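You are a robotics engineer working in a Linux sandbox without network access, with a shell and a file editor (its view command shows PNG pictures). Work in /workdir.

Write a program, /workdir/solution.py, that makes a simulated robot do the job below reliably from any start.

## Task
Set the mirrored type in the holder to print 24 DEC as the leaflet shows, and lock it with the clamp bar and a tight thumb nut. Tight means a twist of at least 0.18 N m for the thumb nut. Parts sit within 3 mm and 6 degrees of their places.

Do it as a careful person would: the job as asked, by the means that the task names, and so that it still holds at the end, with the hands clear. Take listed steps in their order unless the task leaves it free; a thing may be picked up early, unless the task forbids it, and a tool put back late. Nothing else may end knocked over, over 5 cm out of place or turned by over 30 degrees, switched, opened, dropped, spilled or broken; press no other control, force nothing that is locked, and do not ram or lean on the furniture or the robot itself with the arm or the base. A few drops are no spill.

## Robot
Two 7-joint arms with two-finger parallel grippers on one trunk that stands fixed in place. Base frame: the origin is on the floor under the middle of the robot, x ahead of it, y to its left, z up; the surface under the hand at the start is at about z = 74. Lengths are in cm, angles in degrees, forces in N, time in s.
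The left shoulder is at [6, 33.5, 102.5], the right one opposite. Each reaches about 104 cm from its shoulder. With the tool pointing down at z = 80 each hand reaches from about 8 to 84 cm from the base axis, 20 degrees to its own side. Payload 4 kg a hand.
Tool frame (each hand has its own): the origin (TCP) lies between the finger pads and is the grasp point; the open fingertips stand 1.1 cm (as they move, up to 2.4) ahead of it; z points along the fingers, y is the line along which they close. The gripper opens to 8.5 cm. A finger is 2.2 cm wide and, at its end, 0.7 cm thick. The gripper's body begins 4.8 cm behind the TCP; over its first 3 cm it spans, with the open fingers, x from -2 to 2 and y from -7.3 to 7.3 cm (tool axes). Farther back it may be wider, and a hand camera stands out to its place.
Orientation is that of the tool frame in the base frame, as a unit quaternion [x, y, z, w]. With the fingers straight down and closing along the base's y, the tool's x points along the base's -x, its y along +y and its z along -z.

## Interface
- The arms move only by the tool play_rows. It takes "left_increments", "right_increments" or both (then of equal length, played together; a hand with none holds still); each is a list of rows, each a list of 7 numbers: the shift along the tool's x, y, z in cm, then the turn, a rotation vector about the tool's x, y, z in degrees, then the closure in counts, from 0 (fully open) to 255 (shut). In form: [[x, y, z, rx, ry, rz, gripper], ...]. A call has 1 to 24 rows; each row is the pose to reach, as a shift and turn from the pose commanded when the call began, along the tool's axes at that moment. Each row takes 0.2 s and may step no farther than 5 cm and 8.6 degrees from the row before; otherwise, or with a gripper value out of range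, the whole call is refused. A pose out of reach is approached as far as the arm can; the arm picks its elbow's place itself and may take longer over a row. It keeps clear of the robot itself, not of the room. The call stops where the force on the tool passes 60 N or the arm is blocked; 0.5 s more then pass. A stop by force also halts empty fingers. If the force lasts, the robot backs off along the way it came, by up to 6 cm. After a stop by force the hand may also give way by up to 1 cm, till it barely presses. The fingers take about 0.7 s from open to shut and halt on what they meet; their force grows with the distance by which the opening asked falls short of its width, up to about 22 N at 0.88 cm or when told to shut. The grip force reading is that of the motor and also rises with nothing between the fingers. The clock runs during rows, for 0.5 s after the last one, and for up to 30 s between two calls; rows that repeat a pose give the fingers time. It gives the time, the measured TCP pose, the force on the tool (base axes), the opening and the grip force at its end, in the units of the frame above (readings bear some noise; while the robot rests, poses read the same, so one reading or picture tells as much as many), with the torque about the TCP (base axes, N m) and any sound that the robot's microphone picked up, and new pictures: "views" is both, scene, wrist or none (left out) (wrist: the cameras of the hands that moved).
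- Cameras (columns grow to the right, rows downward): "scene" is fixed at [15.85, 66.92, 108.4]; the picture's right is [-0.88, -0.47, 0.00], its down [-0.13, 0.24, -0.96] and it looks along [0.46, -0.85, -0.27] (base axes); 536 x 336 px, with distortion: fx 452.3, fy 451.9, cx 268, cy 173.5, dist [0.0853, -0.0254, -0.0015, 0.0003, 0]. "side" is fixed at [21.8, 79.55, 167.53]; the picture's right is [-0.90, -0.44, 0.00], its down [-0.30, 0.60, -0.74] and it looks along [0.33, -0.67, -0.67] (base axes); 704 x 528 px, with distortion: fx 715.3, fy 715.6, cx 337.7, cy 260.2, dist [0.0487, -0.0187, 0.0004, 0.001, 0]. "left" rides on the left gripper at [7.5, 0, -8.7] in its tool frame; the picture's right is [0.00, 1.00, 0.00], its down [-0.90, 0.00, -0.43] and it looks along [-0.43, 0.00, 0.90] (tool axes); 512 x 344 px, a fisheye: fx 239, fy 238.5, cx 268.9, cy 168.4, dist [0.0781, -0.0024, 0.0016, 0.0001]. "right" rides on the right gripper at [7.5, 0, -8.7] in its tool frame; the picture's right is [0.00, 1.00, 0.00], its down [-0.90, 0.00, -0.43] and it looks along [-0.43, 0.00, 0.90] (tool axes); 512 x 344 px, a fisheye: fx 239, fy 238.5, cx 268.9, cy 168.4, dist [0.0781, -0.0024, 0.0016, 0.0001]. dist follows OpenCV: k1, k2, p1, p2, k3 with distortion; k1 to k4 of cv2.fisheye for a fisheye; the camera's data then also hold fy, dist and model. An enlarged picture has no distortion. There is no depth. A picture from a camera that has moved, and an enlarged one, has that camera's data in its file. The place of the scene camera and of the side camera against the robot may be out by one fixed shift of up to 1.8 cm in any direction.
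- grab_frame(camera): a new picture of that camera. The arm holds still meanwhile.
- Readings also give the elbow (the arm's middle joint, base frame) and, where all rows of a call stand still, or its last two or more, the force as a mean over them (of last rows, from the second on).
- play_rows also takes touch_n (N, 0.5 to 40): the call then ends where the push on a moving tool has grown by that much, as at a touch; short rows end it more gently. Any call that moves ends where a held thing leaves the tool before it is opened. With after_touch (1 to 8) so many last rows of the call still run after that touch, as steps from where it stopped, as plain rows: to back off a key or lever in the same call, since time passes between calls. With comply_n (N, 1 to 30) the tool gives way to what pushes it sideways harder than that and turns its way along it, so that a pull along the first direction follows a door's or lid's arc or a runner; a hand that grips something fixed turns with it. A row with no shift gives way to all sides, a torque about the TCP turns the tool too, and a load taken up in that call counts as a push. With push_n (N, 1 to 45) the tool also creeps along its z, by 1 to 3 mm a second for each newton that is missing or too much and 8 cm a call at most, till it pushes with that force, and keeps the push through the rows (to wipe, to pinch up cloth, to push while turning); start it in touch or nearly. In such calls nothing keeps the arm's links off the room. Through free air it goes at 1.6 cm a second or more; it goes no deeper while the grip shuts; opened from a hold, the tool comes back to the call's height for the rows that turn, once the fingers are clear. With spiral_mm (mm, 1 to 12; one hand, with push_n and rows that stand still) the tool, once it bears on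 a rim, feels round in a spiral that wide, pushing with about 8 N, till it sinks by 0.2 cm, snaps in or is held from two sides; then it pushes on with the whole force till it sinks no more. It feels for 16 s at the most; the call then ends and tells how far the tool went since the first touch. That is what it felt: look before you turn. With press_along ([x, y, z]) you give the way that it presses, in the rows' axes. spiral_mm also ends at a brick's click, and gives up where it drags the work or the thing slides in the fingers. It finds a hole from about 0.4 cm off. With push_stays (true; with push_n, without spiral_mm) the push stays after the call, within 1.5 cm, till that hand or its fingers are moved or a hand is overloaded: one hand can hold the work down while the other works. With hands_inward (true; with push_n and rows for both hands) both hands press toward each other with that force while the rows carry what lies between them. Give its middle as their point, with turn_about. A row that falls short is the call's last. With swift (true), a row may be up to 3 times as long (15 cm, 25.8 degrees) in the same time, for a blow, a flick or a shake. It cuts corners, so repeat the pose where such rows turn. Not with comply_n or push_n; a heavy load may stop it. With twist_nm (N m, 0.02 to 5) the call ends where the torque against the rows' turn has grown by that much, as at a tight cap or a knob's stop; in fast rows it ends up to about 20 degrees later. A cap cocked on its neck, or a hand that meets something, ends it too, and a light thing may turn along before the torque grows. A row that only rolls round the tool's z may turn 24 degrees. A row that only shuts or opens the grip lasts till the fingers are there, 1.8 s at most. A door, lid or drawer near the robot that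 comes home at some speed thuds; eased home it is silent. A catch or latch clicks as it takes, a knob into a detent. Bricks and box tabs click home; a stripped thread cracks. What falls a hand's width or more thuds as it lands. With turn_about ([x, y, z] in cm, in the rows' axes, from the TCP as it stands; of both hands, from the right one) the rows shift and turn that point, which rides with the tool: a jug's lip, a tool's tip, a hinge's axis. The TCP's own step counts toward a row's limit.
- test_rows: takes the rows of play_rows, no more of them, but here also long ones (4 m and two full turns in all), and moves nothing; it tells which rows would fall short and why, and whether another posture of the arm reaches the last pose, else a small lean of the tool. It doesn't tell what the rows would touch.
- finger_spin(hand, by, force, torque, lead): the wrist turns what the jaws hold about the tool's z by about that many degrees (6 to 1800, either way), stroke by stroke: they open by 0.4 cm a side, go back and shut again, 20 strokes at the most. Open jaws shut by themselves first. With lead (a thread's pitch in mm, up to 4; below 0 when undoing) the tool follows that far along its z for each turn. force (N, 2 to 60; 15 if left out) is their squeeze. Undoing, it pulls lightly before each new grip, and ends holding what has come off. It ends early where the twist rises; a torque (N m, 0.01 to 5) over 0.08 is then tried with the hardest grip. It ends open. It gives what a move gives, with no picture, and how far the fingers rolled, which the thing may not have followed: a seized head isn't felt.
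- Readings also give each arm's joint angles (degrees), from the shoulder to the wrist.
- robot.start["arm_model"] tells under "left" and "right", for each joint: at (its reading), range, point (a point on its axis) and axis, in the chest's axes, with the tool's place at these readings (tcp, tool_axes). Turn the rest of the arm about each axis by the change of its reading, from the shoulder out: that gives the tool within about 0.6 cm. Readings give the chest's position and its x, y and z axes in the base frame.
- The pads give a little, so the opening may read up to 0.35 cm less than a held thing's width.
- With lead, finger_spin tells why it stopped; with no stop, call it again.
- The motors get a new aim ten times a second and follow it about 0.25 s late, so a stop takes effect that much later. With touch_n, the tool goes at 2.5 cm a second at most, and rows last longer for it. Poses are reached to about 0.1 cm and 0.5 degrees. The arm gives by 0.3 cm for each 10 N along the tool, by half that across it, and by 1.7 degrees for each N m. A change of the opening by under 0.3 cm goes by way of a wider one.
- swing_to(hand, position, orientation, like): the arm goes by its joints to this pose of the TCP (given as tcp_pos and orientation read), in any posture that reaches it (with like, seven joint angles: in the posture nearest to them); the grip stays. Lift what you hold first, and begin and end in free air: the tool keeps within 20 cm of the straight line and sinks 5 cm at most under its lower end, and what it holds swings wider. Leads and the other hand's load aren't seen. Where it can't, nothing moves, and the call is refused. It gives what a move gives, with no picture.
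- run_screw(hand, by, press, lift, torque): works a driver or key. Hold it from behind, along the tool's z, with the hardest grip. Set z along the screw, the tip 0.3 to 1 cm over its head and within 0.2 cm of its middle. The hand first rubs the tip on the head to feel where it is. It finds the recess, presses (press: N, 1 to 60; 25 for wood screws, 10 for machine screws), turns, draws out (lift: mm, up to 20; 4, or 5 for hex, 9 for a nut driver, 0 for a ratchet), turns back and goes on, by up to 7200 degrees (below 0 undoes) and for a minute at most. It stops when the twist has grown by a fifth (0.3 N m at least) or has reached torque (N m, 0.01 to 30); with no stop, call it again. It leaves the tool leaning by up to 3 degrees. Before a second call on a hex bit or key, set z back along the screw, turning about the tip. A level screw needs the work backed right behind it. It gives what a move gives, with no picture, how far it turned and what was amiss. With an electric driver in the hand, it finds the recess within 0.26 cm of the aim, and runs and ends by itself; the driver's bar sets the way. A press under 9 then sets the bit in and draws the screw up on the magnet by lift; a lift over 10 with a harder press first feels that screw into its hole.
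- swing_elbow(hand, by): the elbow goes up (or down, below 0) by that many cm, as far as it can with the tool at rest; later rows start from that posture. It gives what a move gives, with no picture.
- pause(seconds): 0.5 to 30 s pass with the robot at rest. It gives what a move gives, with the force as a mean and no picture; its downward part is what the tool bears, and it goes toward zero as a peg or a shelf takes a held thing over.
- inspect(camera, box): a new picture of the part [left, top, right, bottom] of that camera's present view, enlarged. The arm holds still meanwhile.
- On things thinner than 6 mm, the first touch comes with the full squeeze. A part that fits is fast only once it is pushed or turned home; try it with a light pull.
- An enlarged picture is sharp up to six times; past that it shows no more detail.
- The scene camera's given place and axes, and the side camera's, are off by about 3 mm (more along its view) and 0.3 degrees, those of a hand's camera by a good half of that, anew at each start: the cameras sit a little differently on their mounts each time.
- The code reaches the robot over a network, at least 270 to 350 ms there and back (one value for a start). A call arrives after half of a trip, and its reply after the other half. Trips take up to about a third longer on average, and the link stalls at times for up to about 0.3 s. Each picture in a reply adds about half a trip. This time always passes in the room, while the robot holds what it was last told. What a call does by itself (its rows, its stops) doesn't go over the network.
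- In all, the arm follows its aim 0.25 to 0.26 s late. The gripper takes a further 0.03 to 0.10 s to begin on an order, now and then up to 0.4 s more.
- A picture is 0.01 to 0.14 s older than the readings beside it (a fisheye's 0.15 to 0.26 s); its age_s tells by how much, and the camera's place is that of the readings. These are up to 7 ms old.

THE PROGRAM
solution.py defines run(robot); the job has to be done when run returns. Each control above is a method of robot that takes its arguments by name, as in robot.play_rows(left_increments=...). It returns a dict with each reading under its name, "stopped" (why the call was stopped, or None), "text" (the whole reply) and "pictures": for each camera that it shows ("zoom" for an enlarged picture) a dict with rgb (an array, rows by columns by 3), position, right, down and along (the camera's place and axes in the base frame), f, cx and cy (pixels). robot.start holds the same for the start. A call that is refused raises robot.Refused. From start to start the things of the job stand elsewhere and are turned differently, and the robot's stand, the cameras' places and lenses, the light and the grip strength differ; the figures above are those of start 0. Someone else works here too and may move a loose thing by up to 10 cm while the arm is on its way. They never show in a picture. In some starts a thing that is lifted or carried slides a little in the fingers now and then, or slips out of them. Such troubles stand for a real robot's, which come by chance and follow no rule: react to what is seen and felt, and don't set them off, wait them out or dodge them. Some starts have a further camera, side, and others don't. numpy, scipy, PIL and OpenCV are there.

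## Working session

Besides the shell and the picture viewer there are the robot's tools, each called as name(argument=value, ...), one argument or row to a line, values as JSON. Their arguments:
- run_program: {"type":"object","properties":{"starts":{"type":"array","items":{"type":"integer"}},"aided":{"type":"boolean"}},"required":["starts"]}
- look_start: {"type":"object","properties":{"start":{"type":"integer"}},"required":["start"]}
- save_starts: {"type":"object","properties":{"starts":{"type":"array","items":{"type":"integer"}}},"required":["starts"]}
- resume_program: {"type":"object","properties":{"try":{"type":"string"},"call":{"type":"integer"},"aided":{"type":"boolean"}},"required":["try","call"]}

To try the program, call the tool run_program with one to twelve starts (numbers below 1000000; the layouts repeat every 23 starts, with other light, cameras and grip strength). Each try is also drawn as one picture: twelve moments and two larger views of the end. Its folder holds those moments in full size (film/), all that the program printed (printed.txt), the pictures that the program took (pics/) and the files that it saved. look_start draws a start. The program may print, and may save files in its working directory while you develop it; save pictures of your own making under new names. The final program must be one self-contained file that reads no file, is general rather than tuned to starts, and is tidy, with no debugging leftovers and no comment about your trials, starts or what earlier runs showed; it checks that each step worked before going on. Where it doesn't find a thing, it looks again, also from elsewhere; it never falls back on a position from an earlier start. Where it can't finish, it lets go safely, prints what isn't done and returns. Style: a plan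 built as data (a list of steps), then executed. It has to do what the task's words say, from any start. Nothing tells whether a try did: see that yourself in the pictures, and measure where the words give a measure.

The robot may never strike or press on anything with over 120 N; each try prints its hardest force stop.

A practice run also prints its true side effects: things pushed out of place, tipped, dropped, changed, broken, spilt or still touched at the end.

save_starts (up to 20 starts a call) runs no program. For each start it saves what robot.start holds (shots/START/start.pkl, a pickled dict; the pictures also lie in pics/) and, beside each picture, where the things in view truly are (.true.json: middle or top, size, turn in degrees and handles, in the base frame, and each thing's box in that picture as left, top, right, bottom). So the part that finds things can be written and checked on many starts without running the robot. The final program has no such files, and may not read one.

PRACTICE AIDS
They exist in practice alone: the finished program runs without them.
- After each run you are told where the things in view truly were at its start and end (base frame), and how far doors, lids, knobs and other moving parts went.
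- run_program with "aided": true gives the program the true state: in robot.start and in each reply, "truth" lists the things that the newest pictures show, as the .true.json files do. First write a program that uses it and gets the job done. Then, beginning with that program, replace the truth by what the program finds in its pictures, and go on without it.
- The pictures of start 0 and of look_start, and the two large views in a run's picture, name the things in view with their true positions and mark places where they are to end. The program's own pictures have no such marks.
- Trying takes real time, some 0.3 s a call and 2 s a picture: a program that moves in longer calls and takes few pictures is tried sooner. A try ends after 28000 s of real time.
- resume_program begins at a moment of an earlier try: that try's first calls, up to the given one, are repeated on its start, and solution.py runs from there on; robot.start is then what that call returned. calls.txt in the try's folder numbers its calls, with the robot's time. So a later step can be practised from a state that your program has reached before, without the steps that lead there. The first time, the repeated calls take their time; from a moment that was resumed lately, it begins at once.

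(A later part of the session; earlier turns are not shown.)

run_program(
  starts=[184,185,186,187,188,189,190,191,192,193,194,202],
)

```text
start 184: the program ran to its end; ended at 785 s after 343 calls; force stops 0; side effects: none; picture: runs/041_start184/film.png
truly, at the start (base frame, cm): letter c block middle [68.1, 12.4, 75.5], turned -170.0 degrees; letter d block middle [47.1, 17.6, 75.5], turned -71.0 degrees; letter e block middle [50.8, 2.2, 75.5], turned 38.0 degrees; figure two block middle [61.5, -13.7, 76.1], turned 80.0 degrees; blank spacer middle [51.7, -11.6, 75.5], turned -132.0 degrees; figure four block middle [42.3, -14.7, 75.5], turned 86.0 degrees; clamp bar middle [74.0, -17.4, 74.5], turned 96.0 degrees; thumb nut middle [74.5, 5.9, 75.3], turned 170.0 degrees; letter a block middle [55.3, 21.5, 76.1], turned -88.0 degrees; figure five block middle [55.3, -16.5, 76.1], turned -87.0 degrees; figure six block middle [61.9, -25.5, 76.1], turned -85.0 degrees; letter n block middle [55.3, 33.5, 76.1], turned -87.0 degrees
truly, at the end (base frame, cm): letter c block middle [58.8, 7.9, 77.1], turned -90.0 degrees; letter d block middle [58.8, 3.5, 77.1], turned -90.0 degrees; letter e block middle [58.8, 5.7, 77.1], turned -90.0 degrees; figure two block middle [58.8, -3.1, 77.1], turned -90.0 degrees; blank spacer middle [58.8, 1.3, 76.8], turned -90.0 degrees; figure four block middle [58.8, -0.9, 77.1], turned -90.0 degrees; clamp bar middle [61.7, 2.5, 77.1], turned -90.0 degrees; thumb nut middle [61.7, 2.5, 79.0], turned -121.0 degrees; letter n block middle [55.3, 33.5, 76.1], turned -87.0 degrees; letter a block middle [55.3, 21.5, 76.1], turned -88.0 degrees; figure six block middle [61.9, -25.5, 76.1],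 turned -85.0 degrees; figure five block middle [55.3, -16.5, 76.1], turned -87.0 degrees
Done: the type is set and locked.

start 185: the program ran to its end; ended at 716 s after 316 calls; force stops 0; side effects: none; picture: runs/041_start185/film.png
truly, at the start (base frame, cm): letter c block middle [67.0, 43.4, 75.5], turned 176.0 degrees; letter d block middle [40.8, 29.3, 75.5], turned 154.0 degrees; letter e block middle [73.6, 30.4, 75.5], turned 23.0 degrees; figure two block middle [49.4, 5.7, 75.5], turned 62.0 degrees; blank spacer middle [63.4, -22.8, 75.6], turned 129.0 degrees; figure four block middle [53.6, -21.9, 76.1], turned -127.0 degrees; clamp bar middle [69.5, 17.0, 74.5], turned 134.0 degrees; thumb nut middle [72.8, 5.7, 75.3], turned 4.0 degrees; figure five block middle [55.3, -6.5, 76.1], turned -87.0 degrees; figure six block middle [61.9, -15.5, 76.1], turned -85.0 degrees; letter a block middle [55.3, 31.5, 76.1], turned -88.0 degrees; letter n block middle [55.3, 43.5, 76.1], turned -87.0 degrees
truly, at the end (base frame, cm): letter c block middle [58.8, 17.9, 77.1], turned -90.0 degrees; letter d block middle [58.8, 13.5, 77.1], turned -90.0 degrees; letter e block middle [58.8, 15.7, 77.1], turned -90.0 degrees; figure two block middle [58.8, 6.9, 77.1], turned -90.0 degrees; blank spacer middle [58.8, 11.3, 76.8], turned -90.0 degrees; figure four block middle [58.8, 9.1, 77.1], turned -90.0 degrees; clamp bar middle [61.7, 12.5, 77.1], turned -90.0 degrees; thumb nut middle [61.7, 12.5, 79.0], turned 56.0 degrees; letter n block middle [55.3, 43.5, 76.1], turned -87.0 degrees; letter a block middle [55.3, 31.5, 76.1], turned -88.0 degrees; figure six block middle [61.9, -15.5, 76.1], turned -85.0 degrees;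 figure five block middle [55.3, -6.5, 76.1], turned -87.0 degrees
Done: the type is set and locked.

start 186: the program ran to its end; ended at 786 s after 339 calls; force stops 0; side effects: none; picture: runs/041_start186/film.png
truly, at the start (base frame, cm): letter c block middle [54.9, 14.5, 75.5], turned 91.0 degrees; letter d block middle [77.7, 27.0, 75.5], turned 27.0 degrees; letter e block middle [52.9, 7.1, 75.5], turned -157.0 degrees; figure two block middle [62.1, -25.1, 76.1], turned -157.0 degrees; blank spacer middle [62.2, -3.0, 75.4], turned -42.0 degrees; figure four block middle [75.4, -20.8, 75.5], turned -178.0 degrees; clamp bar middle [76.7, 8.5, 74.5], turned 102.0 degrees; thumb nut middle [75.0, -13.3, 75.3], turned 160.0 degrees; letter a block middle [60.3, 26.5, 76.1], turned -88.0 degrees; letter n block middle [60.3, 38.5, 76.1], turned -87.0 degrees; figure five block middle [60.3, -11.5, 76.1], turned -87.0 degrees; figure six block middle [66.9, -20.5, 76.1], turned -85.0 degrees
truly, at the end (base frame, cm): letter c block middle [63.8, 12.9, 77.1], turned -90.0 degrees; letter d block middle [63.8, 8.5, 77.1], turned -90.0 degrees; letter e block middle [63.8, 10.7, 77.1], turned -90.0 degrees; figure two block middle [63.8, 1.9, 77.1], turned -90.0 degrees; blank spacer middle [63.8, 6.3, 76.8], turned -90.0 degrees; figure four block middle [63.8, 4.1, 77.1], turned -90.0 degrees; clamp bar middle [66.7, 7.5, 77.1], turned -90.0 degrees; thumb nut middle [66.7, 7.5, 79.0], turned 147.0 degrees; letter n block middle [60.3, 38.5, 76.1], turned -87.0 degrees; letter a block middle [60.3, 26.5, 76.1], turned -88.0 degrees; figure six block middle [66.9, -20.5, 76.1], turned -85.0 degrees; figure five block middle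 [60.3, -11.5, 76.1], turned -87.0 degrees
Done: the type is set and locked.

start 187: the program ran to its end; ended at 779 s after 339 calls; force stops 0; side effects: none; picture: runs/041_start187/film.png
truly, at the start (base frame, cm): letter c block middle [77.9, 20.8, 75.5], turned 145.0 degrees; letter d block middle [71.4, 31.5, 75.9], turned -95.0 degrees; letter e block middle [43.1, 9.8, 75.5], turned 77.0 degrees; figure two block middle [54.3, -3.7, 75.5], turned -124.0 degrees; blank spacer middle [53.3, 2.5, 75.2], turned -165.0 degrees; figure four block middle [53.4, 11.4, 75.5], turned -103.0 degrees; clamp bar middle [76.4, 9.7, 74.5], turned -60.0 degrees; thumb nut middle [61.5, -7.4, 75.3], turned 168.0 degrees; figure five block middle [60.3, -16.5, 76.1], turned -87.0 degrees; letter n block middle [60.3, 33.5, 76.1], turned -87.0 degrees; letter a block middle [60.3, 21.5, 76.1], turned -88.0 degrees; figure six block middle [66.9, -25.5, 76.1], turned -85.0 degrees
truly, at the end (base frame, cm): letter c block middle [63.8, 7.9, 77.1], turned -90.0 degrees; letter d block middle [63.8, 3.5, 77.1], turned -90.0 degrees; letter e block middle [63.8, 5.7, 77.1], turned -90.0 degrees; figure two block middle [63.8, -3.1, 77.1], turned -90.0 degrees; blank spacer middle [63.8, 1.3, 76.8], turned -90.0 degrees; figure four block middle [63.8, -0.9, 77.1], turned -90.0 degrees; clamp bar middle [66.7, 2.5, 77.1], turned -90.0 degrees; thumb nut middle [66.7, 2.5, 79.0], turned -3.0 degrees; letter n block middle [60.3, 33.5, 76.1], turned -87.0 degrees; letter a block middle [60.3, 21.5, 76.1], turned -88.0 degrees; figure six block middle [66.9, -25.5, 76.1], turned -85.0 degrees; figure five block middle [60.3, -16.5, 76.1], turned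 -87.0 degrees
Could not set the E in the holder: the left arm stopped on its way: stopped in row 10 (left hand): the held thing left the tool; the commanded pose is now the measured one.
Done: the type is set and locked.

start 188: the program ran to its end; ended at 837 s after 375 calls; force stops 0; side effects: none; picture: runs/041_start188/film.png
truly, at the start (base frame, cm): letter c block middle [69.1, 18.4, 76.1], turned -51.0 degrees; letter d block middle [58.7, 24.6, 75.1], turned 137.0 degrees; letter e block middle [75.1, 25.2, 76.1], turned -16.0 degrees; figure two block middle [64.7, -33.9, 76.1], turned 68.0 degrees; blank spacer middle [71.5, -22.0, 75.5], turned -89.0 degrees; figure four block middle [55.6, -15.3, 75.5], turned 68.0 degrees; clamp bar middle [80.5, -4.6, 74.5], turned -80.0 degrees; thumb nut middle [73.7, -43.1, 75.3], turned -14.0 degrees; letter n block middle [65.3, 23.5, 76.1], turned -87.0 degrees; letter a block middle [65.3, 11.5, 76.1], turned -88.0 degrees; figure five block middle [65.3, -26.5, 76.1], turned -87.0 degrees
truly, at the end (base frame, cm): letter c block middle [68.8, -2.0, 77.1], turned -90.0 degrees; letter d block middle [68.8, -6.4, 77.1], turned -90.0 degrees; letter e block middle [68.8, -4.2, 77.1], turned -90.0 degrees; figure two block middle [68.8, -13.1, 77.1], turned -90.0 degrees; blank spacer middle [68.8, -8.7, 76.8], turned -90.0 degrees; figure four block middle [68.8, -10.9, 77.1], turned -90.0 degrees; clamp bar middle [71.7, -7.5, 77.1], turned -90.0 degrees; thumb nut middle [71.7, -7.5, 79.0], turned -153.0 degrees; figure five block middle [65.3, -26.5, 76.1], turned -87.0 degrees; letter n block middle [65.3, 23.5, 76.1], turned -87.0 degrees; figure six block middle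 [71.9, -35.5, 76.1], turned -85.0 degrees; letter a block middle [65.3, 11.5, 76.1], turned -88.0 degrees
Could not set the D in the holder: the left arm stopped on its way: stopped in row 10 (left hand): the held thing left the tool; the commanded pose is now the measured one.
Done: the type is set and locked.

start 189: the program ran to its end; ended at 734 s after 321 calls; force stops 0; side effects: none; picture: runs/041_start189/film.png
truly, at the start (base frame, cm): letter c block middle [71.5, 8.7, 75.5], turned 147.0 degrees; letter d block middle [79.3, 16.4, 75.5], turned 168.0 degrees; letter e block middle [44.7, 0.0, 75.5], turned 140.0 degrees; figure two block middle [46.4, -30.9, 75.5], turned 94.0 degrees; blank spacer middle [50.6, 6.0, 75.2], turned -160.0 degrees; figure four block middle [73.4, -7.4, 75.5], turned -73.0 degrees; clamp bar middle [78.1, 3.9, 74.5], turned 102.0 degrees; thumb nut middle [57.3, -38.8, 75.3], turned 15.0 degrees; figure five block middle [60.3, -21.5, 76.1], turned -87.0 degrees; figure six block middle [66.9, -30.5, 76.1], turned -85.0 degrees; letter a block middle [60.3, 16.5, 76.1], turned -88.0 degrees; letter n block middle [60.3, 28.5, 76.1], turned -87.0 degrees
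truly, at the end (base frame, cm): letter c block middle [63.8, 2.9, 77.1], turned -90.0 degrees; letter d block middle [63.8, -1.5, 77.1], turned -90.0 degrees; letter e block middle [63.8, 0.7, 77.1], turned -90.0 degrees; figure two block middle [63.8, -8.1, 77.1], turned -90.0 degrees; blank spacer middle [63.8, -3.7, 76.8], turned -90.0 degrees; figure four block middle [63.8, -5.9, 77.1], turned -90.0 degrees; clamp bar middle [66.7, -2.5, 77.1], turned 90.0 degrees; thumb nut middle [66.7, -2.5, 79.0], turned -93.0 degrees; letter n block middle [60.3, 28.5, 76.1], turned -87.0 degrees; figure five block middle [60.3, -21.5, 76.1], turned -87.0 degrees; figure six block middle [66.9, -30.5, 76.1], turned -85.0 degrees; letter a block middle [60.3, 16.5, 76.1], turned -88.0 degrees
Done: the type is set and locked.

start 190: the program ran to its end; ended at 831 s after 360 calls; force stops 0; side effects: none; picture: runs/041_start190/film.png
truly, at the start (base frame, cm): letter c block middle [63.8, -8.0, 75.5], turned -71.0 degrees; letter d block middle [78.5, 21.9, 75.5], turned -85.0 degrees; letter e block middle [73.5, 1.1, 75.5], turned -75.0 degrees; figure two block middle [52.2, -6.5, 75.5], turned 35.0 degrees; blank spacer middle [73.8, -18.0, 75.2], turned 83.0 degrees; figure four block middle [52.2, -36.8, 75.5], turned -115.0 degrees; clamp bar middle [72.7, 13.7, 74.5], turned -95.0 degrees; thumb nut middle [46.7, 0.8, 75.3], turned 92.0 degrees; figure five block middle [55.3, -16.5, 76.1], turned -87.0 degrees; figure six block middle [61.9, -25.5, 76.1], turned -85.0 degrees; letter a block middle [55.3, 21.5, 76.1], turned -88.0 degrees; letter n block middle [55.3, 33.5, 76.1], turned -87.0 degrees
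truly, at the end (base frame, cm): letter c block middle [58.8, 7.9, 77.1], turned -90.0 degrees; letter d block middle [58.8, 3.5, 77.1], turned -90.0 degrees; letter e block middle [58.8, 5.7, 77.1], turned -90.0 degrees; figure two block middle [58.8, -3.1, 77.1], turned -90.0 degrees; blank spacer middle [58.8, 1.3, 76.8], turned -90.0 degrees; figure four block middle [58.8, -0.9, 77.1], turned -90.0 degrees; clamp bar middle [61.7, 2.5, 77.1], turned 90.0 degrees; thumb nut middle [61.7, 2.5, 79.0], turned -62.0 degrees; letter n block middle [55.3, 33.5, 76.1], turned -87.0 degrees; letter a block middle [55.3, 21.5, 76.1], turned -88.0 degrees; figure six block middle [61.9, -25.5, 76.1], turned -85.0 degrees; figure five block middle [55.3, -16.5, 76.1], turned -87.0 degrees
Done: the type is set and locked.

start 191: the program ran to its end; ended at 854 s after 368 calls; force stops 0; side effects: none; picture: runs/041_start191/film.png
truly, at the start (base frame, cm): letter c block middle [47.1, 15.9, 75.5], turned 77.0 degrees; letter d block middle [74.6, 12.2, 75.5], turned 29.0 degrees; letter e block middle [65.5, 9.3, 75.5], turned -14.0 degrees; figure two block middle [74.8, -7.1, 75.5], turned 86.0 degrees; blank spacer middle [64.8, -16.6, 75.8], turned 99.0 degrees; figure four block middle [48.1, -2.0, 75.5], turned 149.0 degrees; clamp bar middle [61.7, 15.3, 74.5], turned 5.0 degrees; thumb nut middle [61.6, -33.0, 75.3], turned 12.0 degrees; letter a block middle [55.3, 21.5, 76.1], turned -88.0 degrees; figure five block middle [55.3, -16.5, 76.1], turned -87.0 degrees; letter n block middle [55.3, 33.5, 76.1], turned -87.0 degrees; figure six block middle [61.9, -25.5, 76.1], turned -85.0 degrees
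truly, at the end (base frame, cm): letter c block middle [58.8, 8.0, 77.1], turned -91.0 degrees; letter d block middle [58.8, 3.5, 77.1], turned -90.0 degrees; letter e block middle [58.8, 5.7, 77.1], turned -90.0 degrees; figure two block middle [58.8, -3.1, 77.1], turned -90.0 degrees; blank spacer middle [58.8, 1.3, 76.8], turned -90.0 degrees; figure four block middle [58.8, -0.9, 77.1], turned -90.0 degrees; clamp bar middle [61.7, 2.5, 77.1], turned 90.0 degrees; thumb nut middle [61.7, 2.5, 79.0], turned -162.0 degrees; letter n block middle [55.3, 33.5, 76.1], turned -87.0 degrees; letter a block middle [55.3, 21.5, 76.1], turned -88.0 degrees; figure six block middle [61.9, -25.5, 76.1], turned -85.0 degrees; figure five block middle [55.3, -16.5, 76.1], turned -87.0 degrees
Done: the type is set and locked.

start 192: the program ran to its end; ended at 893 s after 393 calls; force stops 0; side effects: none; picture: runs/041_start192/film.png
truly, at the start (base frame, cm): letter c block middle [59.1, -13.5, 75.5], turned 34.0 degrees; letter d block middle [45.1, 21.7, 75.5], turned 75.0 degrees; letter e block middle [66.2, 17.6, 76.1], turned -151.0 degrees; figure two block middle [60.4, -30.3, 76.1], turned 37.0 degrees; blank spacer middle [79.9, -20.8, 75.2], turned -11.0 degrees; figure four block middle [62.7, -35.7, 76.1], turned -92.0 degrees; clamp bar middle [49.8, 4.2, 74.5], turned 142.0 degrees; thumb nut middle [73.8, -13.7, 75.3], turned -152.0 degrees; letter a block middle [60.3, 16.5, 76.1], turned -88.0 degrees; figure five block middle [60.3, -21.5, 76.1], turned -87.0 degrees; letter n block middle [60.3, 28.5, 76.1], turned -87.0 degrees; figure six block middle [66.9, -30.5, 76.1], turned -85.0 degrees
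truly, at the end (base frame, cm): letter c block middle [63.8, 2.9, 77.1], turned -90.0 degrees; letter d block middle [63.8, -1.5, 77.1], turned -90.0 degrees; letter e block middle [63.8, 0.7, 77.1], turned -90.0 degrees; figure two block middle [63.8, -8.1, 77.1], turned -90.0 degrees; blank spacer middle [63.8, -3.7, 76.8], turned -90.0 degrees; figure four block middle [63.8, -5.9, 77.1], turned -90.0 degrees; clamp bar middle [66.7, -2.5, 77.1], turned -90.0 degrees; thumb nut middle [66.7, -2.5, 79.0], turned 84.0 degrees; letter n block middle [60.3, 28.5, 76.1], turned -87.0 degrees; figure five block middle [60.3, -21.5, 76.1], turned -87.0 degrees; figure six block middle [66.9, -30.5, 76.1], turned -85.0 degrees; letter a block middle [60.3, 16.5, 76.1], turned -88.0 degrees
Done: the type is set and locked.

start 193: the program ran to its end; ended at 787 s after 342 calls; force stops 0; side effects: none; picture: runs/041_start193/film.png
truly, at the start (base frame, cm): letter c block middle [70.1, 30.5, 75.5], turned -128.0 degrees; letter d block middle [43.4, 16.6, 75.5], turned -97.0 degrees; letter e block middle [53.9, 51.4, 75.5], turned 46.0 degrees; figure two block middle [40.1, -24.7, 75.5], turned 129.0 degrees; blank spacer middle [52.9, 1.7, 75.2], turned 170.0 degrees; figure four block middle [72.9, 3.2, 75.5], turned -161.0 degrees; clamp bar middle [51.6, 12.1, 74.5], turned -66.0 degrees; thumb nut middle [64.4, -1.2, 75.3], turned -72.0 degrees; letter a block middle [55.3, 31.5, 76.1], turned -88.0 degrees; letter n block middle [55.3, 43.5, 76.1], turned -87.0 degrees
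truly, at the end (base frame, cm): letter c block middle [58.8, 18.0, 77.1], turned -90.0 degrees; letter d block middle [58.8, 13.6, 77.1], turned -90.0 degrees; letter e block middle [58.8, 15.8, 77.1], turned -90.0 degrees; figure two block middle [58.8, 6.9, 77.1], turned -90.0 degrees; blank spacer middle [58.8, 11.3, 76.8], turned -90.0 degrees; figure four block middle [58.8, 9.1, 77.1], turned -90.0 degrees; clamp bar middle [61.7, 12.5, 77.1], turned 90.0 degrees; thumb nut middle [61.7, 12.5, 79.0], turned 119.0 degrees; letter n block middle [55.3, 43.5, 76.1], turned -87.0 degrees; letter a block middle [55.3, 31.5, 76.1], turned -88.0 degrees; figure six block middle [61.9, -15.5, 76.1], turned -85.0 degrees; figure five block middle [55.3, -6.5, 76.1], turned -87.0 degrees
Done: the type is set and locked.

start 194: the program ran to its end; ended at 739 s after 310 calls; force stops 0; side effects: none; picture: runs/041_start194/film.png
truly, at the start (base frame, cm): letter c block middle [69.7, 29.1, 75.5], turned -83.0 degrees; letter d block middle [73.4, 15.9, 75.5], turned 122.0 degrees; letter e block middle [77.8, 36.7, 75.5], turned -71.0 degrees; figure two block middle [67.8, -28.6, 75.5], turned 168.0 degrees; blank spacer middle [50.5, -18.4, 75.8], turned -8.0 degrees; figure four block middle [45.2, -1.4, 75.5], turned -36.0 degrees; clamp bar middle [70.9, 3.7, 74.5], turned -35.0 degrees; thumb nut middle [67.1, -14.5, 75.3], turned 134.0 degrees; letter n block middle [55.3, 33.5, 76.1], turned -87.0 degrees; letter a block middle [55.3, 21.5, 76.1], turned -88.0 degrees; figure five block middle [55.3, -16.5, 76.1], turned -87.0 degrees; figure six block middle [61.9, -25.5, 76.1], turned -85.0 degrees
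truly, at the end (base frame, cm): letter c block middle [58.8, 7.9, 77.1], turned -90.0 degrees; letter d block middle [58.8, 3.5, 77.1], turned -90.0 degrees; letter e block middle [58.8, 5.7, 77.1], turned -90.0 degrees; figure two block middle [58.8, -3.1, 77.1], turned -90.0 degrees; blank spacer middle [58.8, 1.3, 76.8], turned -90.0 degrees; figure four block middle [58.8, -0.9, 77.1], turned -90.0 degrees; clamp bar middle [61.7, 2.5, 77.1], turned 89.0 degrees; thumb nut middle [61.7, 2.5, 79.0], turned 29.0 degrees; letter n block middle [55.3, 33.5, 76.1], turned -87.0 degrees; letter a block middle [55.3, 21.5, 76.1], turned -88.0 degrees; figure six block middle [61.9, -25.5, 76.1], turned -85.0 degrees; figure five block middle [55.3, -16.5, 76.1], turned -87.0 degrees
Done: the type is set and locked.

start 202: the program ran to its end; ended at 848 s after 364 calls; force stops 0; side effects: none; picture: runs/041_start202/film.png
truly, at the start (base frame, cm): letter c block middle [51.3, -2.9, 75.5], turned -2.0 degrees; letter d block middle [61.1, 13.8, 76.1], turned -142.0 degrees; letter e block middle [70.8, 14.8, 75.5], turned 1.0 degrees; figure two block middle [56.0, -31.3, 76.1], turned -60.0 degrees; blank spacer middle [41.8, -17.7, 75.2], turned -76.0 degrees; figure four block middle [47.7, -28.3, 75.1], turned 41.0 degrees; clamp bar middle [71.0, -5.6, 74.5], turned 72.0 degrees; thumb nut middle [45.6, -2.4, 75.3], turned -119.0 degrees; letter a block middle [55.3, 16.5, 76.1], turned -88.0 degrees; letter n block middle [55.3, 28.5, 76.1], turned -87.0 degrees; figure five block middle [55.3, -21.5, 76.1], turned -87.0 degrees; figure six block middle [61.9, -30.5, 76.1], turned -85.0 degrees; leaflet middle [86.4, 2.7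, 87.3], turned -90.0 degrees
truly, at the end (base frame, cm): letter c block middle [58.8, 2.9, 77.1], turned -90.0 degrees; letter d block middle [58.8, -1.5, 77.1], turned -90.0 degrees; letter e block middle [58.8, 0.7, 77.1], turned -90.0 degrees; figure two block middle [58.8, -8.1, 77.1], turned -90.0 degrees; blank spacer middle [58.8, -3.7, 76.8], turned -90.0 degrees; figure four block middle [58.8, -5.9, 77.1], turned -90.0 degrees; clamp bar middle [61.7, -2.5, 77.1], turned 90.0 degrees; thumb nut middle [61.7, -2.5, 79.0], turned 151.0 degrees; letter n block middle [55.3, 28.5, 76.1], turned -87.0 degrees; figure five block middle [55.3, -21.5, 76.1], turned -87.0 degrees; figure six block middle [61.9, -30.5, 76.1], turned -85.0 degrees; letter a block middle [55.3, 16.5, 76.1], turned -88.0 degrees
Done: the type is set and locked.
```

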